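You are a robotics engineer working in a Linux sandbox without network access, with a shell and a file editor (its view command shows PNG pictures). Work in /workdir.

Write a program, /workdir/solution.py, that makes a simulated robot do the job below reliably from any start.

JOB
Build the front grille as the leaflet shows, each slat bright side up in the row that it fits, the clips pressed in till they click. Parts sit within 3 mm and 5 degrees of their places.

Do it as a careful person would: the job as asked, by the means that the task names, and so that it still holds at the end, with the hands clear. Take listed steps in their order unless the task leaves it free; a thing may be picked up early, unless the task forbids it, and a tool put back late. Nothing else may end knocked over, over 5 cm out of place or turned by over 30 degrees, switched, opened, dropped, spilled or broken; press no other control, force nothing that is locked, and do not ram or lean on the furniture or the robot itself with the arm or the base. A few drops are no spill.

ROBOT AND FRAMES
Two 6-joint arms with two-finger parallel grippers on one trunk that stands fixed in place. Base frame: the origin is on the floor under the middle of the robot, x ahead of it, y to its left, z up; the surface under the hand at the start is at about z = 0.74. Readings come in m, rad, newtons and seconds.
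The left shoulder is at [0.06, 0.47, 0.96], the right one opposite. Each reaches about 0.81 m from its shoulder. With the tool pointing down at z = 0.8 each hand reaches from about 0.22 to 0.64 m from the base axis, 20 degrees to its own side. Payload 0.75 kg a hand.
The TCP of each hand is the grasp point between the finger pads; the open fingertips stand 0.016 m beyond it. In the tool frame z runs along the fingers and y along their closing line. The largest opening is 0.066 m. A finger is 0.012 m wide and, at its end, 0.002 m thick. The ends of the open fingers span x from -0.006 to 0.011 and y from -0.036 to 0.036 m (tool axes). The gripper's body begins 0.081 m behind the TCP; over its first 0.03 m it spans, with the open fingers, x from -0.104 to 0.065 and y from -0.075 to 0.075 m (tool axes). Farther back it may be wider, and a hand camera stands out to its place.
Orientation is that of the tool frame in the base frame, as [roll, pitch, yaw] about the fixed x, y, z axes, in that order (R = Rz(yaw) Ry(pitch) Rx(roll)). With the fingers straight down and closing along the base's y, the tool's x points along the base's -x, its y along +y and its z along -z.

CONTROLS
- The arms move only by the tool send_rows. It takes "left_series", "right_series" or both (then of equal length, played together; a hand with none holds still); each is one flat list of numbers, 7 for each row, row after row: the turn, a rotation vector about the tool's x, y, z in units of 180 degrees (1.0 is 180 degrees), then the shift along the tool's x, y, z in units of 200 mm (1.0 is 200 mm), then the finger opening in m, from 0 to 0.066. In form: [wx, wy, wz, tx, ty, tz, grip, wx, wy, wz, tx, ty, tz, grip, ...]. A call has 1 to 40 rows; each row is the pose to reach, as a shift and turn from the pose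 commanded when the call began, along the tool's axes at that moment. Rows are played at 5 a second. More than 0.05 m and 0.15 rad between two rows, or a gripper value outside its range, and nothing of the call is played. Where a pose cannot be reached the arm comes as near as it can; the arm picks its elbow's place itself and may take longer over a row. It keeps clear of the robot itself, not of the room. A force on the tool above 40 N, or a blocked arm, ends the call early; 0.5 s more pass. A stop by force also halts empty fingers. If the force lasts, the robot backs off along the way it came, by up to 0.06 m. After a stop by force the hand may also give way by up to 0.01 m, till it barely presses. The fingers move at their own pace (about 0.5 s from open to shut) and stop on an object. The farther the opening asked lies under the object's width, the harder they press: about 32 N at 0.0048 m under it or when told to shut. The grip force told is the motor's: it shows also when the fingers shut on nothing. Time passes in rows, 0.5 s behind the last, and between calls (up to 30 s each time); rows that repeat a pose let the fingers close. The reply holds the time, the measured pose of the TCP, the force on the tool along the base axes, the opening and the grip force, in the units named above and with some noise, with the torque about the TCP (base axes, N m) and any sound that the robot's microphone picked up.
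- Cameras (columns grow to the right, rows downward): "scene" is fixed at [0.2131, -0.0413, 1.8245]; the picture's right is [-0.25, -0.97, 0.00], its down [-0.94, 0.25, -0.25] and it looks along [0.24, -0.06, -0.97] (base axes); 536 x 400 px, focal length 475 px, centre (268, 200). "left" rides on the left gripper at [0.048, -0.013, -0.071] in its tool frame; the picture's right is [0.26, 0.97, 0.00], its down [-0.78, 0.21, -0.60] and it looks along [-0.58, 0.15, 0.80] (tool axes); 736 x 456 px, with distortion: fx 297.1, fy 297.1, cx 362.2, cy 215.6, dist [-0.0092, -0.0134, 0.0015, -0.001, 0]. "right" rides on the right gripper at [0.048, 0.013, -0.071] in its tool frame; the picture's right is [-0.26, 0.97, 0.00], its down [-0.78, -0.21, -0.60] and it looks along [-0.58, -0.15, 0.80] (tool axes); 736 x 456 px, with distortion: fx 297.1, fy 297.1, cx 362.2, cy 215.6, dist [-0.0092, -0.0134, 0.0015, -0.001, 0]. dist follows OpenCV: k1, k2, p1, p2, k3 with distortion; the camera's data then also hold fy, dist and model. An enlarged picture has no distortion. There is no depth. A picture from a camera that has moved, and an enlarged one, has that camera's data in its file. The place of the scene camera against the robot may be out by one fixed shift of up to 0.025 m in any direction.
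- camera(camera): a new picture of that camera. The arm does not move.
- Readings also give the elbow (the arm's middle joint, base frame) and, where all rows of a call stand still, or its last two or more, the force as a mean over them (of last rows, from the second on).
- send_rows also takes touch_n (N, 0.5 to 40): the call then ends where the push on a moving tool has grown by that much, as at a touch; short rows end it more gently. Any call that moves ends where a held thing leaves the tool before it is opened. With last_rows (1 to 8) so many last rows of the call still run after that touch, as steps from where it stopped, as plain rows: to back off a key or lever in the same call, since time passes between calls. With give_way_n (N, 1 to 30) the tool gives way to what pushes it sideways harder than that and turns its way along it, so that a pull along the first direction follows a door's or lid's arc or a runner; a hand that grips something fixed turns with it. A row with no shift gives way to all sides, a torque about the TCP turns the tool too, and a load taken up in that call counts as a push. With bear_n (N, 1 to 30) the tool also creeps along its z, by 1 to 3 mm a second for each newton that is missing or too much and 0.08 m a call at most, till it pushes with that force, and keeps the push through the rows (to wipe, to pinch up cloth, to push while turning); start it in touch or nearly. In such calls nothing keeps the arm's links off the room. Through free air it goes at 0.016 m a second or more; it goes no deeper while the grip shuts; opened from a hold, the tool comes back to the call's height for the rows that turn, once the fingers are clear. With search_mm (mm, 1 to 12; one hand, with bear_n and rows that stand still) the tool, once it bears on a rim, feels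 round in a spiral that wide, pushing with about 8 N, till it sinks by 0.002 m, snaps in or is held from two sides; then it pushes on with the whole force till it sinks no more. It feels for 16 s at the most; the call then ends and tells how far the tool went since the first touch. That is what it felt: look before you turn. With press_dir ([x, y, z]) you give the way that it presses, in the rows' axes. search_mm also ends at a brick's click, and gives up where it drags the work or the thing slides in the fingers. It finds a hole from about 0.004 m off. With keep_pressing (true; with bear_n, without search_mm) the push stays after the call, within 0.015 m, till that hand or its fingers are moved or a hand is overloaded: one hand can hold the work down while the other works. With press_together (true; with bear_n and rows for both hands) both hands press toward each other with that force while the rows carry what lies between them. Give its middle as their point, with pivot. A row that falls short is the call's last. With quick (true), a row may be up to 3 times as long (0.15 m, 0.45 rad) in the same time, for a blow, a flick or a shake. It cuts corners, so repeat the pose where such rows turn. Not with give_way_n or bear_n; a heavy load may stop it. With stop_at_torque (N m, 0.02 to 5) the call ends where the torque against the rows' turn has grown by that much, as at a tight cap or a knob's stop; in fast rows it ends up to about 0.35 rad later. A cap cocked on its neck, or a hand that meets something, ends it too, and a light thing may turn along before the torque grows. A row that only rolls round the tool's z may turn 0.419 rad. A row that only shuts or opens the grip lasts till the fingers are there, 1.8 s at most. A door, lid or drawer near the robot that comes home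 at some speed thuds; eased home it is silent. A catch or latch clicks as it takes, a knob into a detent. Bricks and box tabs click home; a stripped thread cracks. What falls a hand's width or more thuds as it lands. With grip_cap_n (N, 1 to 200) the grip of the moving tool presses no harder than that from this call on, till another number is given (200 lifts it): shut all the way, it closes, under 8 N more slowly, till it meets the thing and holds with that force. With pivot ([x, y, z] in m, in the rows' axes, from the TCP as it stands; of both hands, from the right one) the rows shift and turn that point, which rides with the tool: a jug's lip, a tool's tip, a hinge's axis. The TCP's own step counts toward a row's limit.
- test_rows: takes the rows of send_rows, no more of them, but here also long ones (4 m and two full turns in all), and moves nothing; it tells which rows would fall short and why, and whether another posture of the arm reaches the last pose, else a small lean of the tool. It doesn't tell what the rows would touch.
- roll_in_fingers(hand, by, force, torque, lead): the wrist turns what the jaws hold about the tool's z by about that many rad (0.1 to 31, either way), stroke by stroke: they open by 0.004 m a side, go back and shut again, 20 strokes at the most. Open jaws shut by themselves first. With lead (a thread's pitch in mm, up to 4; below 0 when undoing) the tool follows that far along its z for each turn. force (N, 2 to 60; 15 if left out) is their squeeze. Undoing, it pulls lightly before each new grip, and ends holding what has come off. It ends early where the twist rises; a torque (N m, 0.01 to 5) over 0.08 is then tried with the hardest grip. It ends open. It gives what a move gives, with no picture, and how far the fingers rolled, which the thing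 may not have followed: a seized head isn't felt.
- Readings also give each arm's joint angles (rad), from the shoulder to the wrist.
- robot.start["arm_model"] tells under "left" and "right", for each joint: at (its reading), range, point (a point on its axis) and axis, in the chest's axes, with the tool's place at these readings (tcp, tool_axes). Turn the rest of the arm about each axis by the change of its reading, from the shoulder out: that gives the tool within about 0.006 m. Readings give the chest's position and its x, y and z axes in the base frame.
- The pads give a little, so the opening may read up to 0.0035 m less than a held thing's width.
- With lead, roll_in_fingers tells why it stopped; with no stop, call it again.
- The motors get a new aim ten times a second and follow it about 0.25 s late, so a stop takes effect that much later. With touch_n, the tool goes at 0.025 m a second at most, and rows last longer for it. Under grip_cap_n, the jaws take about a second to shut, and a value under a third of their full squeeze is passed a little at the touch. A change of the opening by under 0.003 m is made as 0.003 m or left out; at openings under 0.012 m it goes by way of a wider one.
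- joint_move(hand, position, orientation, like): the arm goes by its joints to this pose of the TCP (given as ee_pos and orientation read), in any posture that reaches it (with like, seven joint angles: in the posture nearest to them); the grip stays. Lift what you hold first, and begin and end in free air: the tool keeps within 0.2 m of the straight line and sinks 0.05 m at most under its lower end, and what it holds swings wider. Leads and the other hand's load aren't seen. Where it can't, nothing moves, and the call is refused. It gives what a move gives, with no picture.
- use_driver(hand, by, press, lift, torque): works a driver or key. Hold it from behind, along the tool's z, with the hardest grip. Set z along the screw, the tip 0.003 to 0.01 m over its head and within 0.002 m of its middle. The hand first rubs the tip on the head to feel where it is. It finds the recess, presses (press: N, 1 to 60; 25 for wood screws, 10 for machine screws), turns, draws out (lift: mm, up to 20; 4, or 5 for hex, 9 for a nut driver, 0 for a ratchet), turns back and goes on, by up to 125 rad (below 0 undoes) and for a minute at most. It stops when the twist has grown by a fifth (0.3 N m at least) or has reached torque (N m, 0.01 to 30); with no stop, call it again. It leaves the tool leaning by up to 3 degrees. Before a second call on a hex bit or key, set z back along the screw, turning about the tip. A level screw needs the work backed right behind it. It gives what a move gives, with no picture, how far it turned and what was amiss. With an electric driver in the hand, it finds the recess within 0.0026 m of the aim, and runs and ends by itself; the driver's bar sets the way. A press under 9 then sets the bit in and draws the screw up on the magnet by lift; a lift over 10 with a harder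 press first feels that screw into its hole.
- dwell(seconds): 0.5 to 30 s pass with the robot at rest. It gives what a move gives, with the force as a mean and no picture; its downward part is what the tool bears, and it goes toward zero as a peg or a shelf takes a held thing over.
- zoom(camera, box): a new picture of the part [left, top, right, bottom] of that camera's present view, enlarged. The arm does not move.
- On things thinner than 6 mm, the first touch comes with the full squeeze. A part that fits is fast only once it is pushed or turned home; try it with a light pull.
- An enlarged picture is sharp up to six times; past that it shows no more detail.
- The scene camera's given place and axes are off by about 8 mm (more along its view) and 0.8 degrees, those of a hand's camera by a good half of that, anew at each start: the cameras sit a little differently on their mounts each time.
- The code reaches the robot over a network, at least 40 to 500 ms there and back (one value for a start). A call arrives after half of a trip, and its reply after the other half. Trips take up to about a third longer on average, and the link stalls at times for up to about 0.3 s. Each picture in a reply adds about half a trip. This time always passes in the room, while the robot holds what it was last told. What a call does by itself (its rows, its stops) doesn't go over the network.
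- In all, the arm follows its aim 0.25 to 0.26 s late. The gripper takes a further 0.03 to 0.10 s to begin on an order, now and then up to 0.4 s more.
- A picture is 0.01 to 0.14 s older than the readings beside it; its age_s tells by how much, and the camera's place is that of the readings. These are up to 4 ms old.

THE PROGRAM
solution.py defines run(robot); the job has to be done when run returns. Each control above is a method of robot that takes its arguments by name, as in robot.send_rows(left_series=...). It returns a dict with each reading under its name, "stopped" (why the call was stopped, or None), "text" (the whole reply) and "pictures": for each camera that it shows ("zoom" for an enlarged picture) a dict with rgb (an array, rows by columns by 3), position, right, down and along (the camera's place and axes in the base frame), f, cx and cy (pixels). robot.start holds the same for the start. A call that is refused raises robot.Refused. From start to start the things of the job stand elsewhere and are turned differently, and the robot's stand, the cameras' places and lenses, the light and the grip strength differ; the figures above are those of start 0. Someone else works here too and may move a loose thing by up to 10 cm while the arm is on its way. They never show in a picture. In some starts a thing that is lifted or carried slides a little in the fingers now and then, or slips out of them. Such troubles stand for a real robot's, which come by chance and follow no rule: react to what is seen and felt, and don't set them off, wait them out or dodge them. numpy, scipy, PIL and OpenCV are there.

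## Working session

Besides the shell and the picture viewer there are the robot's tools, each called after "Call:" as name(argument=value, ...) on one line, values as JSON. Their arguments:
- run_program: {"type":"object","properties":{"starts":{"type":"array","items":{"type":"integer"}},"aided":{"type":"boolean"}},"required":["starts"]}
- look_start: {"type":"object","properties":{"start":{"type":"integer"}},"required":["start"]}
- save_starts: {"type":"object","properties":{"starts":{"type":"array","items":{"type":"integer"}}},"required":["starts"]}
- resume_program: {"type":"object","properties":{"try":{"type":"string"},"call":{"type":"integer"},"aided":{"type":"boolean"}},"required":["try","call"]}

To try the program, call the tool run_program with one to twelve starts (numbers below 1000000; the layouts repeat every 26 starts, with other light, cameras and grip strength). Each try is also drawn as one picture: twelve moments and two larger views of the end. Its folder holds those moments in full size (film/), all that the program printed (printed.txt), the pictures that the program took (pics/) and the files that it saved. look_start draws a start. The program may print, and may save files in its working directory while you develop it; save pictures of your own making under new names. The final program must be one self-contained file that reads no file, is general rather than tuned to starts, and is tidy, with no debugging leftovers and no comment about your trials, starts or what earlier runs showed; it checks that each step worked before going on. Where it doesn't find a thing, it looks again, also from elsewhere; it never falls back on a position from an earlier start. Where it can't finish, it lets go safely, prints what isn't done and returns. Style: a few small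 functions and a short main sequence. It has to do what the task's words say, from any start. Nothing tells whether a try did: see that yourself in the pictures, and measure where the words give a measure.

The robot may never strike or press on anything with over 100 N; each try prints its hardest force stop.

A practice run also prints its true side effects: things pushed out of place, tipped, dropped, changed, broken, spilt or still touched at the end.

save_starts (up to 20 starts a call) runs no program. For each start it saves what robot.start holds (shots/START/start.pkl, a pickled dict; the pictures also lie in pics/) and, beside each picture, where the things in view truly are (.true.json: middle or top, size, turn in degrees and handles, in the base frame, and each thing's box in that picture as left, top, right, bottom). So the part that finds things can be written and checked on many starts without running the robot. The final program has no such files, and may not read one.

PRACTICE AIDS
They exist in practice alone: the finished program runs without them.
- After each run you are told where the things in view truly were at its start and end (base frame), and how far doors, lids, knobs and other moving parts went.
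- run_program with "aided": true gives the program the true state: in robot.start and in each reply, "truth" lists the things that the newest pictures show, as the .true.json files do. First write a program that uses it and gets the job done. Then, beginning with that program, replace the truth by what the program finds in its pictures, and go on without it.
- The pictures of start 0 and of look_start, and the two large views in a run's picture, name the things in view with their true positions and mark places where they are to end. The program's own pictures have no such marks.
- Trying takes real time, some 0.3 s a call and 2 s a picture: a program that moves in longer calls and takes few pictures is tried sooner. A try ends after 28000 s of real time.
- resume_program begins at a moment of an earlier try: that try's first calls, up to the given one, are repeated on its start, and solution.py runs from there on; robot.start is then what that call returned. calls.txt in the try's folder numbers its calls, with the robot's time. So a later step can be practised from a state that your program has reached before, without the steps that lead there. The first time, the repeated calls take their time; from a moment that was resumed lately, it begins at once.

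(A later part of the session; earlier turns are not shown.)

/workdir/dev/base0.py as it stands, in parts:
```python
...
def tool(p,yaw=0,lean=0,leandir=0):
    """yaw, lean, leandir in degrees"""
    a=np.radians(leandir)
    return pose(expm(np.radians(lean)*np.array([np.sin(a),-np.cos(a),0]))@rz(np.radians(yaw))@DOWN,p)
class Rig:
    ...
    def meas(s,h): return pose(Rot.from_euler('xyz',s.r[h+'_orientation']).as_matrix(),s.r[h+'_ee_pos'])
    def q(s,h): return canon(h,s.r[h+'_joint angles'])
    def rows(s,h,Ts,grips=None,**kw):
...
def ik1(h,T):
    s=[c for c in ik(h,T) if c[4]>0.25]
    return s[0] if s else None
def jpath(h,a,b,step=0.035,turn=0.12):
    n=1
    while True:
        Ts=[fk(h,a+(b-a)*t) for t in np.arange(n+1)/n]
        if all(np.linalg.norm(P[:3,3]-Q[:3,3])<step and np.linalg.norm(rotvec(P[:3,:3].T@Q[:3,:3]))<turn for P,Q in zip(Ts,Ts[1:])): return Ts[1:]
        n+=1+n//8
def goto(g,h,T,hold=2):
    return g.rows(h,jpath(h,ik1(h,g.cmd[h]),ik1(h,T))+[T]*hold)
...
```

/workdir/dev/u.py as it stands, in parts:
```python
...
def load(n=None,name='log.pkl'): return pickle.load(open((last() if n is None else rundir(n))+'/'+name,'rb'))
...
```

View /workdir/tmp/a.png

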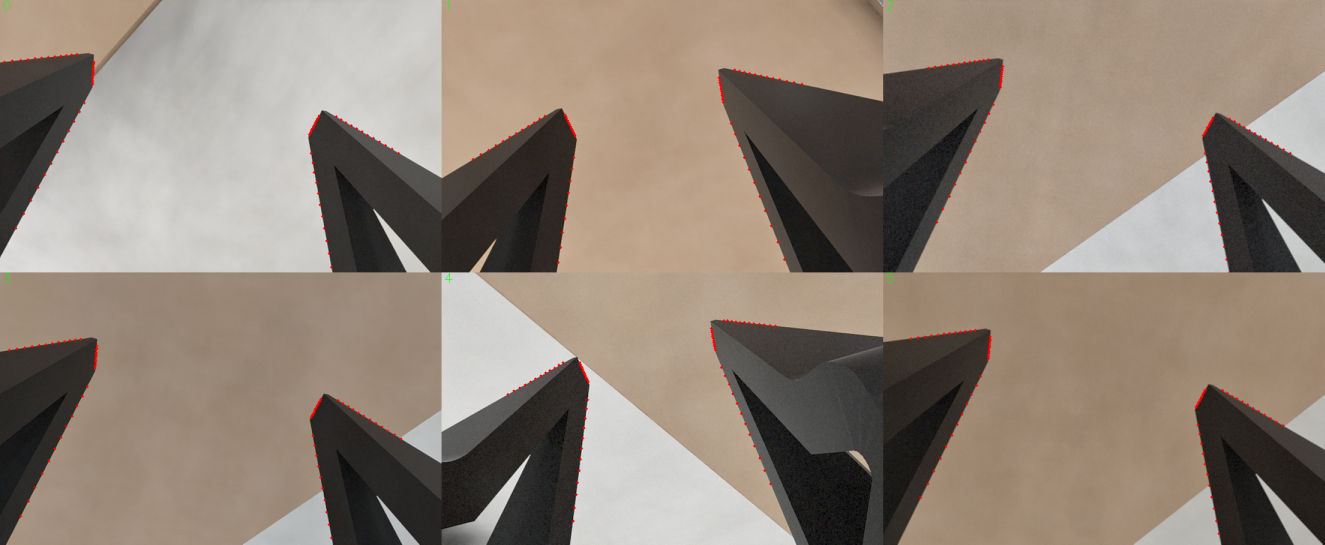

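```bash
cd /workdir; ls; ls dev runs; cat dev/base0.py; cat dev/u.py; cat dev/cam0.py
```

```text
dev
pics
runs
shots
solution.py
start0
tmp
dev:
base0.py
cal.pkl
cal2.pkl
cam0.py
e1.py
e2.py
fing0.py
kin0.py
kin1.py
lat0.py
loc0.py
u.py

runs:
003_start0
004_start0
005_start0
006_start0
007_start0
008_start0
008_start10
008_start15
008_start9
009_start1
009_start15
import numpy as np, time, pickle, cv2
from scipy.spatial.transform import Rotation as Rot
np.set_printoptions(precision=4,suppress=True,linewidth=200)
def rx(a): c,s=np.cos(a),np.sin(a); return np.array([[1,0,0],[0,c,-s],[0,s,c]])
def ry(a): c,s=np.cos(a),np.sin(a); return np.array([[c,0,s],[0,1,0],[-s,0,c]])
def rz(a): c,s=np.cos(a),np.sin(a); return np.array([[c,-s,0],[s,c,0],[0,0,1]])
def pose(R=np.eye(3),p=(0,0,0)):
    T=np.eye(4); T[:3,:3]=R; T[:3,3]=p; return T
inv=np.linalg.inv
def rotvec(R): return Rot.from_matrix(R).as_rotvec()
def expm(w): return Rot.from_rotvec(w).as_matrix()
DOWN=np.diag([-1.,1,-1])
FL=np.array([[0,0,1.],[0,1,0],[-1,0,0]])
LO=np.array([-3.054,-1.815,0.035,-3.054,-1.832,-3.054]); HI=np.array([3.054,1.221,3.106,3.054,2.199,3.054])
SH={'left':np.array([0.06,0.47,0.96]),'right':np.array([0.06,-0.47,0.96])}
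def canon(h,q):
    s=-1 if h=='left' else 1
    return np.array([s*q[0],q[1],q[3],s*q[4],q[5],s*q[6]])
def uncanon(h,c):
    s=-1 if h=='left' else 1
    return [s*c[0],c[1],0,c[2],s*c[3],c[4],s*c[5]]
def fk(h,c):
    R=rz(c[0])@ry(c[1]); p=SH[h]+R@[0.06,0,0.3]
    R=R@ry(c[2]-np.pi/2); p=p+R[:,0]*0.3
    R=R@rx(c[3])@ry(c[4])@rx(c[5])
    return pose(R@FL,p+R[:,0]*0.1997)
def ik(h,T):
    w=T[:3,3]-0.1997*T[:3,2]-SH[h]
    r=np.hypot(w[0],w[1]); d=np.hypot(r,w[2]); L=np.hypot(0.06,0.3)
    if d>L+0.3-1e-4 or d<0.05: return []
    a=np.arccos((L*L+d*d-0.09)/(2*L*d)); b=np.arccos((L*L+0.09-d*d)/(2*L*0.3))
    c0=np.arctan2(w[1],w[0]); c1=np.arctan2(r,w[2])-a-np.arctan2(0.06,0.3); c2=np.pi-b+np.arctan2(0.06,0.3)
    M=(rz(c0)@ry(c1+c2-np.pi/2)).T@T[:3,:3]@FL.T
    out=[]
    for s in (1,-1):
        c=np.array([c0,c1,c2,np.arctan2(s*M[1,0],-s*M[2,0]),s*np.arccos(np.clip(M[0,0],-1,1)),np.arctan2(s*M[0,1],s*M[0,2])])
        if (c>LO).all() and (c<HI).all(): out.append(c)
    return out
def tool(p,yaw=0,lean=0,leandir=0):
    """yaw, lean, leandir in degrees"""
    a=np.radians(leandir)
    return pose(expm(np.radians(lean)*np.array([np.sin(a),-np.cos(a),0]))@rz(np.radians(yaw))@DOWN,p)
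class Rig:
    def __init__(s,robot):
        s.robot=robot; s.r=robot.start; s.cmd={h:s.meas(h) for h in SH}; s.grip={h:0.066 for h in SH}; s.log=[]
    def meas(s,h): return pose(Rot.from_euler('xyz',s.r[h+'_orientation']).as_matrix(),s.r[h+'_ee_pos'])
    def q(s,h): return canon(h,s.r[h+'_joint angles'])
    def rows(s,h,Ts,grips=None,**kw):
        for k in range(0,len(Ts),40):
            v=[]
            for i,T in enumerate(Ts[k:k+40]):
                D=inv(s.cmd[h])@T
                v+=list(rotvec(D[:3,:3])/np.pi)+list(D[:3,3]/0.2)+[s.grip[h] if grips is None else grips[k+i]]
            s.r=s.robot.send_rows(**{h+'_series':[float(x) for x in v]},**kw)
            s.cmd[h]=T
            if s.r['stopped']: print('STOP',s.r['stopped']); s.cmd[h]=s.meas(h); break
        return s.r
    def line(s,A,B,step=0.03,turn=0.12):
        w=rotvec(B[:3,:3]@A[:3,:3].T); d=B[:3,3]-A[:3,3]
        n=max(1,int(np.ceil(max(np.linalg.norm(d)/step,np.linalg.norm(w)/turn))))
        return [pose(expm(w*t)@A[:3,:3],A[:3,3]+d*t) for t in np.arange(1,n+1)/n]
    def move(s,h,T,step=0.03,hold=1,**kw):
        return s.rows(h,s.line(s.cmd[h],T,step)+[T]*hold,**kw)
    def setgrip(s,h,g,n=3,**kw):
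        s.grip[h]=g; return s.rows(h,[s.cmd[h]]*n,**kw)
    def err(s,h,T=None):
        T=s.cmd[h] if T is None else T; M=s.meas(h)
        return np.r_[(M[:3,3]-T[:3,3])*1000,np.degrees(rotvec(M[:3,:3]@T[:3,:3].T))].round(2)
    def shot(s,cam,box=None,tag=''):
        r=s.robot.camera(camera=cam) if box is None else s.robot.zoom(camera=cam,box=[int(b) for b in box])
        p=dict(r['pictures'][cam if box is None else 'zoom'])
        p.update(cam=cam,tag=tag,read={k:v for k,v in s.r.items() if k not in('pictures','text')},truth=r.get('truth'),cmd=dict(s.cmd))
        s.log.append(p); return p
    def save(s,name='log.pkl'): pickle.dump(s.log,open(name,'wb'))
def ik1(h,T):
    s=[c for c in ik(h,T) if c[4]>0.25]
    return s[0] if s else None
def jpath(h,a,b,step=0.035,turn=0.12):
    n=1
    while True:
        Ts=[fk(h,a+(b-a)*t) for t in np.arange(n+1)/n]
        if all(np.linalg.norm(P[:3,3]-Q[:3,3])<step and np.linalg.norm(rotvec(P[:3,:3].T@Q[:3,:3]))<turn for P,Q in zip(Ts,Ts[1:])): return Ts[1:]
        n+=1+n//8
def goto(g,h,T,hold=2):
    return g.rows(h,jpath(h,ik1(h,g.cmd[h]),ik1(h,T))+[T]*hold)
def thing(r,name): return [t for t in r['truth'] if t['name']==name]
import pickle,glob,cv2,numpy as np,sys
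np.set_printoptions(precision=4,suppress=True,linewidth=200)
def last(n=1): return sorted(glob.glob('/workdir/runs/*'),key=lambda s:int(s.split('/')[-1].split('_')[0]))[-n]
def rundir(n): return glob.glob('/workdir/runs/%03d_*'%n)[0]
def load(n=None,name='log.pkl'): return pickle.load(open((last() if n is None else rundir(n))+'/'+name,'rb'))
def gam(i,g=0.6): return (255*(i/255.)**g).astype('uint8')
def mont(ims,cols,name='m',scale=1,g=0.6,labels=None):
    H=max(i.shape[0] for i in ims); W=max(i.shape[1] for i in ims)
    rows=(len(ims)+cols-1)//cols; out=np.zeros((rows*H,cols*W,3),'uint8')
    for k,i in enumerate(ims):
        if i.ndim==2: i=np.dstack([i]*3)
        i=np.ascontiguousarray(gam(np.clip(i,0,255),g)[:,:,::-1])
        cv2.putText(i,str(k if labels is None else labels[k]),(4,16),0,0.55/min(1,scale)**.5,(0,255,0),1)
        out[k//cols*H:k//cols*H+i.shape[0],k%cols*W:k%cols*W+i.shape[1]]=i
    if scale!=1: out=cv2.resize(out,None,fx=scale,fy=scale,interpolation=cv2.INTER_AREA if scale<1 else cv2.INTER_CUBIC)
    cv2.imwrite(f'/workdir/tmp/{name}.png',out)
def rd(n,s): return '/workdir/runs/%03d_start%d'%(n,s)
def ld(n,s,name='log.pkl'): return pickle.load(open(rd(n,s)+'/'+name,'rb'))
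from base0 import *
class Cam:
    def __init__(s,p):
        R=np.array([p['right'],p['down'],p['along']]).T
        U,_,V=np.linalg.svd(R); s.T=pose(U@V,p['position']); s.T0=s.T.copy()
        s.f=p['f']; s.c=np.array([p['cx'],p['cy']]); s.dist=np.array(p.get('dist',np.zeros(5)),float); s.rgb=p['rgb']; s.p=p
        s.gray=s.rgb.astype('float32').mean(2)
    def pix(s,X):
        z=np.maximum(X[...,2],1e-4); x=X[...,0]/z; y=X[...,1]/z
        k1,k2,p1,p2,_=s.dist; r2=np.minimum(x*x+y*y,3.); d=1+k1*r2+k2*r2*r2
        return np.stack([x*d+2*p1*x*y+p2*(r2+2*x*x),y*d+p1*(r2+2*y*y)+2*p2*x*y],-1)*s.f+s.c-PIX
    def proj(s,P,T=None):
        T=s.T if T is None else T
        return s.pix((np.asarray(P)-T[:3,3])@T[:3,:3])
    def rays(s,uv):
        uv=np.asarray(uv,float); X=np.concatenate([(uv-s.c+PIX)/s.f,np.ones(uv.shape[:-1]+(1,))],-1)
        for i in range(8): X[...,:2]+=(uv-s.pix(X))/s.f
        return X
    def back(s,uv,z,T=None):
        T=s.T if T is None else T
        d=s.rays(uv)@T[:3,:3].T
        return T[:3,3]+d*((z-T[2,3])/d[...,2:])
    def ortho(s,x0,x1,y0,y1,z,res,T=None,img=None):
        X,Y=np.meshgrid(np.arange(x0,x1,res),np.arange(y1,y0,-res))
        uv=s.proj(np.stack([X,Y,0*X+z],-1),T).astype('float32')
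        return cv2.remap(s.rgb if img is None else img,uv[...,0],uv[...,1],cv2.INTER_LINEAR)
PIX=0.5
def grid(im,x0,y1,res,step=0.01):
    im=im.copy()
    for x in np.arange(np.ceil(x0/step)*step,x0+im.shape[1]*res,step):
        u=int(round((x-x0)/res)); im[:8,u:u+1]=(0,255,0); im[::10,u:u+1]=(0,255,0)
        if round(x/step)%2==0: cv2.putText(im,'%d'%round(x*1000),(u-12,22),0,0.35,(255,255,0),1)
    for y in np.arange(np.floor(y1/step)*step,y1-im.shape[0]*res,-step):
        v=int(round((y1-y)/res)); im[v:v+1,::10]=(0,255,0)
        cv2.putText(im,'%d'%round(y*1000),(2,v+4),0,0.35,(255,255,0),1)
    return im
```

```bash
cd /workdir; cat dev/lat0.py; cat dev/loc0.py; cat dev/kin0.py; cat dev/kin1.py; cat dev/fing0.py; cat solution.py | tail -50
```

```text
from cam0 import *
from scipy.optimize import least_squares
from scipy.spatial import cKDTree
def moved(T,x): return pose(expm(x[:3])@T[:3,:3],T[:3,3]+x[3:])
A=0.009715; B=A*0.8904; O=(-A/2,-B/3); ZF=0.004
def hextpl(res,n):
    X,Y=np.meshgrid(np.arange(-n,n+1)*res,np.arange(-n,n+1)*res)
    d=np.min([np.abs(X-cx*A-(cy%2)*A/2)*0+np.max([np.abs((X-cx*A-(cy%2)*A/2)*np.cos(a)+(Y-cy*B)*np.sin(a)) for a in (0,np.pi/3,2*np.pi/3)],0) for cx in range(-2,3) for cy in range(-2,3)],0)
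    return cv2.GaussianBlur(np.clip((d-A/2+0.0007)/res+0.5,0,1).astype('float32'),(0,0),1.2)
def cells(c,T,thr=0.55,res=0.0005):
    im=c.ortho(-0.2,0.2,-0.12,0.12,ZF,res,T,np.log(c.gray+8))
    n=12; t=hextpl(res,n)
    s=cv2.matchTemplate(cv2.GaussianBlur(im,(0,0),0.8),t,cv2.TM_CCOEFF_NORMED)
    v,u=np.nonzero((s==cv2.dilate(s,np.ones((11,11))))&(s>thr))
    k=(u>0)&(v>0)&(u<s.shape[1]-1)&(v<s.shape[0]-1); u,v=u[k],v[k]
    du=0.5*(s[v,u+1]-s[v,u-1])/(2*s[v,u]-s[v,u+1]-s[v,u-1]+1e-9); dv=0.5*(s[v+1,u]-s[v-1,u])/(2*s[v,u]-s[v+1,u]-s[v-1,u]+1e-9)
    P=np.stack([-0.2+(u+du+n)*res,0.12-(v+dv+n)*res,0*du+ZF],1)
    return P,s[v,u]
def grow(P):
    tree=cKDTree(P[:,:2]); steps=np.array([[1,0],[-1,0],[.5,1],[-.5,1],[.5,-1],[-.5,-1]]); best={}; seen=set()
    D,N=tree.query(P[:,None,:2]+steps*[A,B])
    for s in range(len(P)):
        if s in seen: continue
        idx={s:np.zeros(2)}; Q=[s]
        for i in Q:
            for k in range(6):
                if D[i,k]<0.0022 and N[i,k] not in idx: idx[N[i,k]]=idx[i]+steps[k]; Q.append(N[i,k])
        seen|=set(idx)
        if len(idx)>len(best): best=idx
    return np.array(list(best)),np.array(list(best.values()))
def snap(P,o):
    j=np.round((P[:,1]-o[1])/B); i=np.round((P[:,0]-o[0])/A-j%2/2)+j%2/2
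    return np.stack([i*A+o[0],j*B+o[1],0*i+ZF],1)
def pnp(c,T,P,uv):
    r=least_squares(lambda x:(c.proj(P,moved(T,x))-uv).ravel(),np.zeros(6),loss='soft_l1',f_scale=0.5,x_scale=0.01)
    return moved(T,r.x),r.fun.reshape(-1,2)
def lattice(c,T,o=O):
    P,s=cells(c,T,0.45); k,ij=grow(P)
    M=np.c_[ij*[A,B],0*ij[:,0]+ZF]; M[:,:2]+=snap((P[k]-M).mean(0)[None],o)[0,:2]
    T,e=pnp(c,T,M,c.proj(P[k],T))
    for it in range(2):
        P,s=cells(c,T,0.7); M=snap(P,o); k=np.linalg.norm(M-P,axis=1)<0.0015
        T,e=pnp(c,T,M[k],c.proj(P[k],T))
    return T,M[k],c.proj(M[k],T)-e,e
from lat0 import *
OUT=np.array([[191.5,99.5],[-191.5,99.5],[-148,-99.5],[148,-99.5]])/1000
def samp(c,img,P,T):
    uv=c.proj(P,T).astype('float32'); sh=uv.shape[:-1]; uv=uv.reshape(-1,sh[-1],2)
    v=cv2.remap(img,uv[...,0],uv[...,1],cv2.INTER_LINEAR,borderValue=float('nan')).reshape(sh)
    v[((P-T[:3,3])@T[:3,2])<0.02]=np.nan
    return v
def shiftscore(c,T,n=4):
    P=[];N=[]
    for a,b in zip(OUT,np.roll(OUT,-1,0)):
        d=(b-a)/np.linalg.norm(b-a); nn=np.array([d[1],-d[0]])
        z=0 if (T[:2,3]-a)@nn>0 else 0.029
        t=np.arange(0.002,np.linalg.norm(b-a),0.004)[:,None]
        P.append(np.c_[a+t*d,0*t+z]); N.append(np.tile(np.r_[nn,0],(len(t),1)))
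    P=np.vstack(P);N=np.vstack(N)
    S=np.array([[(i+j%2/2)*A,j*B,0] for i in range(-n,n+1) for j in range(-n,n+1)])
    lg=np.log(cv2.GaussianBlur(c.rgb[...,0].astype('float32'),(0,0),0.7)+8)
    d=samp(c,lg,P+N*0.002-S[:,None],T)-samp(c,lg,P-N*0.002-S[:,None],T)
    sc=np.nansum(np.clip(d-0.3,0,0.7),1); o=np.argsort(-sc)
    return S[o[0]],sc[o[0]],sc[o[1]]
def localize(c,T0):
    T,M,uv,e=lattice(c,T0)
    s,a,b=shiftscore(c,T); T=T.copy(); T[:3,3]+=s
    return T,len(M),np.median(abs(e)),a,b
if __name__=='__main__':
  from u import *
  out={}
  for s in (0,9,10,15):
    for p in ld(8,s):
        if p['tag']!='r': continue
        F=pose(rz(np.radians(p['frame']['yaw'])),p['frame']['centre'][:2]+[0.74])
        c=Cam(p); T0=inv(F)@c.T
        try: T,n,e,a,b=localize(c,T0)
        except Exception as x: print('fail',x); continue
        W=F@T
        if s==9 or n<60 or e>0.1 or a-b<5: print(s,p['cam'],n,'%.2f %.0f %.0f'%(e,a,b),((W-c.T)[:3,3]*1000).round(1),np.degrees(rotvec(W[:3,:3]@c.T[:3,:3].T)).round(2))
        if n>=60 and e<0.1 and a-b>5: out.setdefault((s,p['cam']),[]).append(dict(W=W,C=c.T,read=p['read'],cmd=p['cmd'],F=F))
  pickle.dump(out,open('cal.pkl','wb'))
from loc0 import *
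D=pickle.load(open('cal.pkl','rb'))
def mount0(h):
    s=-1 if h=='left' else 1
    R=np.array([[-0.2546*s,0.967,0],[-0.776,-0.205*s,-0.596],[-0.577,-0.1525*s,0.8023]]).T
    U,_,V=np.linalg.svd(R); return pose(U@V,[0.048,0.013*s,-0.0715])
def grav(h,c):
    R1=ry(c[1]); e=R1@[0.06,0,0.3]; R2=R1@ry(c[2]-np.pi/2); w=e+R2[:,0]*0.3
    R3=R2@rx(c[3]); R4=R3@ry(c[4]); t=R4[:,0]
    g=np.array([0,0,-1.]); m=t*0.1
    return np.array([0,0.8*e[0]/2+0.8*(e[0]+w[0])/2+0.9*(w+m)[0],0.8*(w-e)[0]/2+0.9*(w+m-e)[0],0.9*np.cross(m,g)@R2[:,0],0.9*np.cross(m,g)@R3[:,1],0])*9.81
def qread(h,d,mode):
    q=canon(h,d['read'][h+'_joint angles'])
    if mode==0: return q
    T=pose(Rot.from_euler('xyz',d['read'][h+'_orientation']).as_matrix(),d['read'][h+'_ee_pos']) if mode==1 else d['C']@inv(d['M'])
    return ik1(h,T)
def model(h,d,x,mode):
    q=qread(h,d,mode); qc=ik1(h,d['cmd'][h])
    qq=q+x[:6]+x[18:24]*grav(h,q)+x[24:30]*np.tanh((qc-q)/0.002)
    return pose(expm(x[12:15]),x[15:18])@pose(p=[0,0,0])@fk(h,qq)@moved(mount0(h),x[6:12])
if __name__=='__main__':
  for (s,h),L in D.items():
    Ms=[inv(pose(Rot.from_euler('xyz',d['read'][h+'_orientation']).as_matrix(),d['read'][h+'_ee_pos']))@d['C'] for d in L]
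    M=np.mean(Ms,0); U,_,V=np.linalg.svd(M[:3,:3]); M[:3,:3]=U@V
    for d in L: d['M']=M
    print(s,h,len(L),'given mount',M[:3,3]*1000,np.std([m[:3,3] for m in Ms],0)*1000)
    for name,sig,mode in (('off',[.1]*6+[.05]*3+[.02]*3+[1e-6,1e-6,.01,.001,.001,1e-6]+[1e-7]*12,2),('sag',[.1]*6+[.05]*3+[.02]*3+[1e-6,1e-6,.01,.001,.001,1e-6]+[.05]*6+[1e-7]*6,2),('play',[.1]*6+[.05]*3+[.02]*3+[1e-6,1e-6,.01,.001,.001,1e-6]+[.05]*6+[.01]*6,2),('base',[.1]*6+[.05]*3+[.02]*3+[.02,.02,.01,.01,.01,.01]+[.05]*6+[.01]*6,2)):
        sig=np.array(sig)
        def res(x):
            o=[]
            for d in L:
                W=model(h,d,x*sig,mode); o+=[*rotvec(W[:3,:3]@d['W'][:3,:3].T)/0.001,*(W-d['W'])[:3,3]/0.0003]
            return np.r_[o,x]
        r=least_squares(res,np.zeros(30),loss='soft_l1',f_scale=2); e=r.fun[:-30].reshape(-1,6); x=r.x*sig
        print('  ',name,'rms deg',(e[:,:3].std(0)*0.0573).round(3),'mm',(e[:,3:].std(0)*.3).round(2))
        if name in('play',): print('      off',np.degrees(x[:6]).round(2),'mount',np.degrees(x[6:9]).round(2),(x[9:12]*1000).round(1),'sag',(x[19:23]*1000).round(2),'play',(x[24:]*1000).round(1))
from kin0 import *
def fit(h,L,sig,mode):
    sig=np.array(sig)
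    def res(x):
        o=[]
        for d in L:
            W=model(h,d,x*sig,mode); o+=[*rotvec(W[:3,:3]@d['W'][:3,:3].T)/0.0006,*(W-d['W'])[:3,3]/0.00015]
        return np.r_[o,x]
    r=least_squares(res,np.zeros(30),loss='soft_l1',f_scale=2); e=r.fun[:-30].reshape(-1,6)*np.r_[[0.0006*57.3]*3,[.15]*3]; 
    return r.x*sig,e
for (s,h),L in D.items():
    Ms=[inv(pose(Rot.from_euler('xyz',d['read'][h+'_orientation']).as_matrix(),d['read'][h+'_ee_pos']))@d['C'] for d in L]
    M=np.mean(Ms,0); U,_,V=np.linalg.svd(M[:3,:3]); M[:3,:3]=U@V
    for d in L: d['M']=M
    b=[.1]*6+[.05]*3+[.02]*3+[.02,.02,.01,.01,.01,.01]
    x,e=fit(h,L,b+[1e-7]*12,2)
    for d,ee in zip(L,e):
        if abs(ee[3:]).max()>3:
            v=d['F'][:3,:3].T@ee[3:]/1000; v=snap(v[None],(0,0))[0]*[1,1,0]; d['W'][:3,3]+=d['F'][:3,:3]@v
    print(s,h)
    for name,sig,mode in (('q',b+[1e-7]*12,0),('ee',b+[1e-7]*12,1),('cam',b+[1e-7]*12,2),('sag',b+[.05]*6+[1e-7]*6,2),('play',b+[.05]*6+[.01]*6,2)):
        x,e=fit(h,L,sig,mode)
        print('  ',name,'rms deg',e[:,:3].std(0).round(3),'mm',e[:,3:].std(0).round(2))
        if name=='cam': print('      off',np.degrees(x[:6]).round(2),'base',np.degrees(x[12:15]).round(2),((pose(expm(x[12:15]),x[15:18])@np.r_[SH[h],1])[:3]-SH[h])*1000)
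    print('      sag',(x[19:23]*1000).round(2),'play',(x[24:]*1000).round(1))
pickle.dump(D,open('cal2.pkl','wb'))
from kin0 import *
from u import *
D=pickle.load(open('cal2.pkl','rb'))
def fit(h,L,sig,mode):
    sig=np.array(sig)
    def res(x):
        o=[]
        for d in L:
            W=model(h,d,x*sig,mode); o+=[*rotvec(W[:3,:3]@d['W'][:3,:3].T)/0.0006,*(W-d['W'])[:3,3]/0.00015]
        return np.r_[o,x]
    return least_squares(res,np.zeros(30),loss='soft_l1',f_scale=2).x*sig
b=[.1]*6+[.05,.05,1e-6]+[.02]*3+[.02,.02,.01,.01,.01,.01]+[1e-7]*12
MM={k:moved(mount0(k[1]),fit(k[1],L,b,2)[6:12]) for k,L in D.items()}
def segs(g,w):
    x1,x2,zt,x3,x4,y4,x5,y5,y0,y3=g/1000; o=[]; x1=0.0075
    for s in (1,-1):
        P=np.array([[x1,0,zt],[x2,0,zt],[x3,y3,-0.03],[x4,y4,zt],[x5,y5,-0.01]]); P[:,1]=(P[:,1]+w/2+y0)*s
        o+=[(P[0],P[1],s),(P[1],P[2],s),(P[4],P[3],s)]
    return o
def pts(g,w):
    P=[];Q=[]
    for a,b,s in segs(g,w):
        t=np.linspace(0.12,0.88,12)[:,None]; P.append(a+(b-a)*t); Q.append(a+(b-a)*(t+0.01*s))
    return np.vstack(P),np.vstack(Q)
def measure(c,T,P,Q,R):
    uv=c.proj(P,T); d=c.proj(Q,T)-uv; d/=np.linalg.norm(d,axis=1)[:,None]; n=np.stack([-d[:,1],d[:,0]],1)
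    t=np.arange(-R,R+0.1,0.5); X=(uv[:,None]+t[:,None]*n[:,None]).astype('float32')
    v=cv2.remap(cv2.GaussianBlur(c.gray,(0,0),0.8),X[...,0],X[...,1],cv2.INTER_LINEAR,borderValue=float('nan'))
    gr=np.nan_to_num(np.gradient(v,axis=1)); k=np.clip(gr.argmax(1),1,len(t)-2); i=np.arange(len(k))
    off=t[k]+0.25*(gr[i,k+1]-gr[i,k-1])/(2*gr[i,k]-gr[i,k+1]-gr[i,k-1]+1e-6)
    return uv+off[:,None]*n,n,gr[i,k]>5
V=[]
for s in (0,9,10,15):
    for p in ld(8,s):
        if p['tag']=='fz' and p['read'][p['cam']+'_grip_width']>0.03: V.append(((s,p['cam']),Cam(p),p['read'][p['cam']+'_grip_width']))
keys=list(MM); x=np.r_[9,-3,16,-12,9,2,18,12,0,0,np.zeros(48)].astype(float)
def MT(x,k): 
    y=x[10+6*keys.index(k):][:6]; return pose(rz(y[2]/100))@moved(MM[k],np.r_[y[0]/100,y[1]/100,0,y[3:]/1000])
for R in (40,25,10,4,3):
    O=[measure(c,MT(x,k),*pts(x[:10],w),R) for k,c,w in V]
    def res(x):
        return np.r_[np.concatenate([((c.proj(pts(x[:10],w)[0],MT(x,k))-u)*n).sum(1)*ok for (k,c,w),(u,n,ok) in zip(V,O)]),(x[10:].reshape(-1,6)/[.1,.1,1,.3,.3,.3]).ravel()*0.5,x[0]-9]
    r=least_squares(res,x,loss='soft_l1',f_scale=0.5); x=r.x
    print(R,x[:10].round(2),np.median(abs(r.fun)),np.mean([o[2].mean() for o in O]))
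print(x[10:].reshape(-1,6).round(2))
for k in keys: print(k,(MT(x,k)-mount0(k[1]))[:3,3]*1000,np.degrees(rotvec(MT(x,k)[:3,:3]@mount0(k[1])[:3,:3].T)))
ims=[]
for k,c,w in V[::4][:6]:
    im=gam(c.rgb).copy()
    for u in c.proj(pts(x[:10],w)[0],MT(x,k)): cv2.circle(im,u.round().astype(int),2,(255,0,0),-1)
    ims.append(im)
mont(ims,3,'a',0.6,g=1)
            v=[]
            for i,T in enumerate(Ts[k:k+40]):
                D=inv(s.cmd[h])@T
                v+=list(rotvec(D[:3,:3])/np.pi)+list(D[:3,3]/0.2)+[s.grip[h] if grips is None else grips[k+i]]
            s.r=s.robot.send_rows(**{h+'_series':[float(x) for x in v]},**kw)
            s.cmd[h]=T
            if s.r['stopped']: print('STOP',s.r['stopped']); s.cmd[h]=s.meas(h); break
        return s.r
    def line(s,A,B,step=0.03,turn=0.12):
        w=rotvec(B[:3,:3]@A[:3,:3].T); d=B[:3,3]-A[:3,3]
        n=max(1,int(np.ceil(max(np.linalg.norm(d)/step,np.linalg.norm(w)/turn))))
        return [pose(expm(w*t)@A[:3,:3],A[:3,3]+d*t) for t in np.arange(1,n+1)/n]
    def move(s,h,T,step=0.03,hold=1,**kw):
        return s.rows(h,s.line(s.cmd[h],T,step)+[T]*hold,**kw)
    def setgrip(s,h,g,n=3,**kw):
        s.grip[h]=g; return s.rows(h,[s.cmd[h]]*n,**kw)
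    def err(s,h,T=None):
        T=s.cmd[h] if T is None else T; M=s.meas(h)
        return np.r_[(M[:3,3]-T[:3,3])*1000,np.degrees(rotvec(M[:3,:3]@T[:3,:3].T))].round(2)
    def shot(s,cam,box=None,tag=''):
        r=s.robot.camera(camera=cam) if box is None else s.robot.zoom(camera=cam,box=[int(b) for b in box])
        p=dict(r['pictures'][cam if box is None else 'zoom'])
        p.update(cam=cam,tag=tag,read={k:v for k,v in s.r.items() if k not in('pictures','text')},truth=r.get('truth'),cmd=dict(s.cmd))
        s.log.append(p); return p
    def save(s,name='log.pkl'): pickle.dump(s.log,open(name,'wb'))
def ik1(h,T):
    s=[c for c in ik(h,T) if c[4]>0.25]
    return s[0] if s else None
def jpath(h,a,b,step=0.035,turn=0.12):
    n=1
    while True:
        Ts=[fk(h,a+(b-a)*t) for t in np.arange(n+1)/n]
        if all(np.linalg.norm(P[:3,3]-Q[:3,3])<step and np.linalg.norm(rotvec(P[:3,:3].T@Q[:3,:3]))<turn for P,Q in zip(Ts,Ts[1:])): return Ts[1:]
        n+=1+n//8
def goto(g,h,T,hold=2):
    return g.rows(h,jpath(h,ik1(h,g.cmd[h]),ik1(h,T))+[T]*hold)
def thing(r,name): return [t for t in r['truth'] if t['name']==name]
def sync(g,h,T):
    g.r=g.robot.joint_move(hand=h,position=[float(v) for v in T[:3,3]],orientation=[float(v) for v in Rot.from_matrix(T[:3,:3]).as_euler('xyz')],like=[float(v) for v in g.r[h+'_joint angles']]); g.cmd[h]=T
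def run(robot):
    g=Rig(robot); out=[]
    rec=lambda h,tag: out.append((h,tag,ik1(h,g.cmd[h]),ik1(h,g.meas(h)),g.q(h),g.r['t'],g.r[h+'_wrist_force']))
    for h,s in (('left',1),('right',-1)):
        sync(g,h,g.meas(h)); rec(h,'sync'); print(g.r['text'][:60],g.r['stopped'],g.err(h))
        for T in (tool([0.42,s*0.3,0.85],0),tool([0.5,s*0.0,0.85],-s*60,30,-s*50)):
            goto(g,h,T); q=ik1(h,T); rec(h,'go')
            for d in [0.005]*8+[-0.005]*16+[0.005]*8+[0,0,0]+[-0.04,0,0.04,0]:
                q=q+d; g.rows(h,[fk(h,q)]); rec(h,'st')
        goto(g,h,tool([0.3,s*0.5,1.0],0))
    pickle.dump(out,open('log.pkl','wb'))
```

View /workdir/start0/pics/000_scene.png

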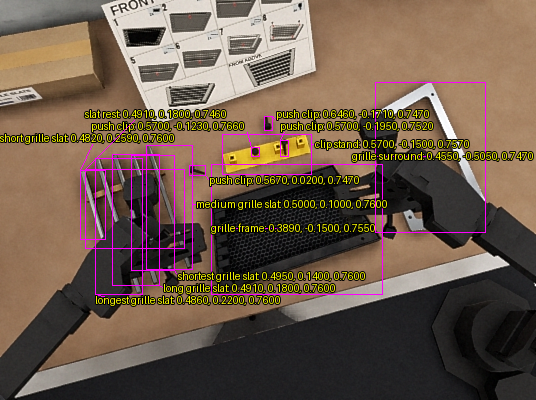

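```bash
cd /workdir; ls shots/0 shots/0/pics; python3 -c "
import json,glob
for s in (0,17):
  f=glob.glob(f'shots/{s}/pics/*scene*.true.json')[0]
  d=json.load(open(f))
  for t in d if isinstance(d,list) else d.get('things',d): print(t)
"; cat runs/009_start1/printed.txt | tail -30
```

```text
shots/0:
pics
start.pkl

shots/0/pics:
000_left.json
000_left.png
000_left.true.json
000_right.json
000_right.png
000_right.true.json
000_scene.json
000_scene.png
000_scene.true.json
{'name': 'grille frame', 'centre': [0.389, -0.15, 0.755], 'size': [0.383, 0.199, 0.029], 'yaw': 94.0, 'tilt': 0, 'foot_top_z': [0.74, 0.769], 'box': [211, 164, 382, 294]}
{'name': 'shortest grille slat', 'centre': [0.495, 0.14, 0.76], 'size': [0.282, 0.01, 0.016], 'yaw': 6.0, 'tilt': 0, 'foot_top_z': [0.752, 0.768], 'box': [131, 155, 174, 270]}
{'name': 'short grille slat', 'centre': [0.482, 0.259, 0.76], 'size': [0.294, 0.01, 0.016], 'yaw': 6.0, 'tilt': 0, 'foot_top_z': [0.752, 0.768], 'box': [80, 170, 105, 239]}
{'name': 'medium grille slat', 'centre': [0.5, 0.1, 0.76], 'size': [0.306, 0.01, 0.016], 'yaw': 6.0, 'tilt': 0, 'foot_top_z': [0.752, 0.768], 'box': [146, 145, 192, 269]}
{'name': 'long grille slat', 'centre': [0.491, 0.18, 0.76], 'size': [0.318, 0.01, 0.016], 'yaw': 6.0, 'tilt': 0, 'foot_top_z': [0.752, 0.768], 'box': [112, 154, 159, 285]}
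{'name': 'longest grille slat', 'centre': [0.486, 0.22, 0.76], 'size': [0.33, 0.01, 0.016], 'yaw': 6.0, 'tilt': 0, 'foot_top_z': [0.752, 0.768], 'box': [95, 158, 142, 294]}
{'name': 'grille surround', 'centre': [0.455, -0.505, 0.747], 'size': [0.372, 0.19, 0.015], 'yaw': -176.0, 'tilt': 0, 'foot_top_z': [0.74, 0.755], 'box': [375, 82, 485, 232]}
{'name': 'push clip', 'centre': [0.567, 0.02, 0.747], 'size': [0.018, 0.018, 0.038], 'yaw': -119.0, 'tilt': 77, 'foot_top_z': [0.734, 0.76], 'box': [189, 165, 205, 175]}
{'name': 'push clip', 'centre': [0.57, -0.123, 0.766], 'size': [0.018, 0.018, 0.038], 'yaw': -90.0, 'tilt': 0, 'foot_top_z': [0.747, 0.784], 'box': [251, 147, 259, 156]}
{'name': 'push clip', 'centre': [0.57, -0.195, 0.752], 'size': [0.018, 0.018, 0.038], 'yaw': 171.0, 'tilt': 77, 'foot_top_z': [0.739, 0.765], 'box': [280, 140, 288, 156]}
{'name': 'push clip', 'centre': [0.646, -0.171, 0.747], 'size': [0.018, 0.018, 0.038], 'yaw': -7.0, 'tilt': 77, 'foot_top_z': [0.734, 0.76], 'box': [264, 116, 272, 130]}
{'name': 'slat rest', 'centre': [0.491, 0.18, 0.746], 'size': [0.184, 0.19, 0.012], 'yaw': 6.0, 'tilt': 0, 'foot_top_z': [0.74, 0.752], 'box': [85, 169, 184, 248]}
{'name': 'clip stand', 'centre': [0.57, -0.15, 0.757], 'size': [0.206, 0.048, 0.034], 'yaw': -90.0, 'tilt': 0, 'foot_top_z': [0.74, 0.774], 'box': [222, 134, 311, 174]}
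{'name': 'grille frame', 'centre': [0.454, -0.096, 0.755], 'size': [0.383, 0.199, 0.029], 'yaw': -92.0, 'tilt': 0, 'foot_top_z': [0.74, 0.769], 'box': [215, 137, 370, 265]}
{'name': 'shortest grille slat', 'centre': [0.428, 0.221, 0.76], 'size': [0.282, 0.01, 0.016], 'yaw': -14.0, 'tilt': 0, 'foot_top_z': [0.752, 0.768], 'box': [169, 211, 193, 329]}
{'name': 'short grille slat', 'centre': [0.484, 0.388, 0.745], 'size': [0.294, 0.01, 0.016], 'yaw': -1.0, 'tilt': 90, 'foot_top_z': [0.74, 0.75], 'box': [85, 223, 132, 339]}
{'name': 'medium grille slat', 'centre': [0.418, 0.182, 0.76], 'size': [0.306, 0.01, 0.016], 'yaw': -14.0, 'tilt': 0, 'foot_top_z': [0.752, 0.768], 'box': [185, 203, 211, 332]}
{'name': 'long grille slat', 'centre': [0.437, 0.26, 0.76], 'size': [0.318, 0.01, 0.016], 'yaw': -14.0, 'tilt': 0, 'foot_top_z': [0.752, 0.768], 'box': [152, 208, 170, 303]}
{'name': 'longest grille slat', 'centre': [0.447, 0.299, 0.76], 'size': [0.33, 0.01, 0.016], 'yaw': -14.0, 'tilt': 0, 'foot_top_z': [0.752, 0.768], 'box': [135, 209, 156, 328]}
{'name': 'grille surround', 'centre': [0.468, -0.546, 0.747], 'size': [0.372, 0.19, 0.015], 'yaw': 101.0, 'tilt': 0, 'foot_top_z': [0.74, 0.755], 'box': [388, 71, 526, 195]}
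{'name': 'push clip', 'centre': [0.644, 0.076, 0.747], 'size': [0.018, 0.018, 0.038], 'yaw': 3.0, 'tilt': 77, 'foot_top_z': [0.734, 0.76], 'box': [198, 163, 208, 175]}
{'name': 'push clip', 'centre': [0.62, -0.098, 0.766], 'size': [0.018, 0.018, 0.038], 'yaw': -96.0, 'tilt': 0, 'foot_top_z': [0.747, 0.784], 'box': [264, 139, 271, 147]}
{'name': 'push clip', 'centre': [0.615, -0.153, 0.766], 'size': [0.018, 0.018, 0.038], 'yaw': -96.0, 'tilt': 0, 'foot_top_z': [0.747, 0.784], 'box': [285, 132, 292, 140]}
{'name': 'push clip', 'centre': [0.612, -0.236, 0.749], 'size': [0.018, 0.018, 0.038], 'yaw': -9.0, 'tilt': 89, 'foot_top_z': [0.738, 0.759], 'box': [312, 124, 324, 132]}
{'name': 'slat rest', 'centre': [0.437, 0.26, 0.746], 'size': [0.184, 0.19, 0.012], 'yaw': -14.0, 'tilt': 0, 'foot_top_z': [0.74, 0.752], 'box': [120, 227, 199, 321]}
{'name': 'clip stand', 'centre': [0.617, -0.126, 0.757], 'size': [0.206, 0.048, 0.034], 'yaw': -96.0, 'tilt': 0, 'foot_top_z': [0.74, 0.774], 'box': [237, 125, 318, 167]}
{'name': 'leaflet', 'centre': [0.792, -0.129, 0.873], 'size': [0.42, 0.193, 0.265], 'yaw': -92.0, 'tilt': 0, 'foot_top_z': [0.74, 1.005], 'box': [144, 0, 336, 150]}
t: 0.8
left_ee_pos: [0.347, 0.0598, 0.9688]
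left_orientation None [-0.4   0.3  -4.6   0.46  0.4  -0.01]
Traceback (most recent call last):
  File "solution.py", line 97, in run
    q=q+d; g.rows(h,[fk(h,q)]); rec(h,'st')
           ~~~~~~^^^^^^^^^^^^^
  File "solution.py", line 54, in rows
    s.r=s.robot.send_rows(**{h+'_series':[float(x) for x in v]},**kw)
        ~~~~~~~~~~~~~~~~~^^^^^^^^^^^^^^^^^^^^^^^^^^^^^^^^^^^^^^^^^^^^
Refused: row 1 steps farther than a row can; nothing moved
```

```bash
cd /workdir/dev; cat base0.py - > ../solution.py <<'EOF'
def sync(g,h,T):
    g.r=g.robot.joint_move(hand=h,position=[float(v) for v in T[:3,3]],orientation=[float(v) for v in Rot.from_matrix(T[:3,:3]).as_euler('xyz')],like=[float(v) for v in g.r[h+'_joint angles']]); g.cmd[h]=T
def run(robot):
    g=Rig(robot); out=[]
    rec=lambda h,tag: out.append((h,tag,ik1(h,g.cmd[h]),ik1(h,g.meas(h)),g.q(h),g.r['t'],g.r[h+'_wrist_force']))
    for h,s in (('left',1),('right',-1)):
        sync(g,h,g.meas(h)); rec(h,'sync')
        for T in (tool([0.42,s*0.3,0.87],0),tool([0.5,s*0.0,0.87],-s*60,30,-s*50)):
            goto(g,h,T); q=ik1(h,T); rec(h,'go')
            for d in [0.005]*8+[-0.005]*16+[0.005]*8+[0,0,0]+[-0.04,0,0.04,0,0.002,0.002,0.002,0.002]:
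                g.rows(h,jpath(h,q,q+d)); q=q+d; rec(h,'st')
        goto(g,h,tool([0.3,s*0.5,1.0],0))
    pickle.dump(out,open('log.pkl','wb'))
EOF
```

```text
(no output)
```

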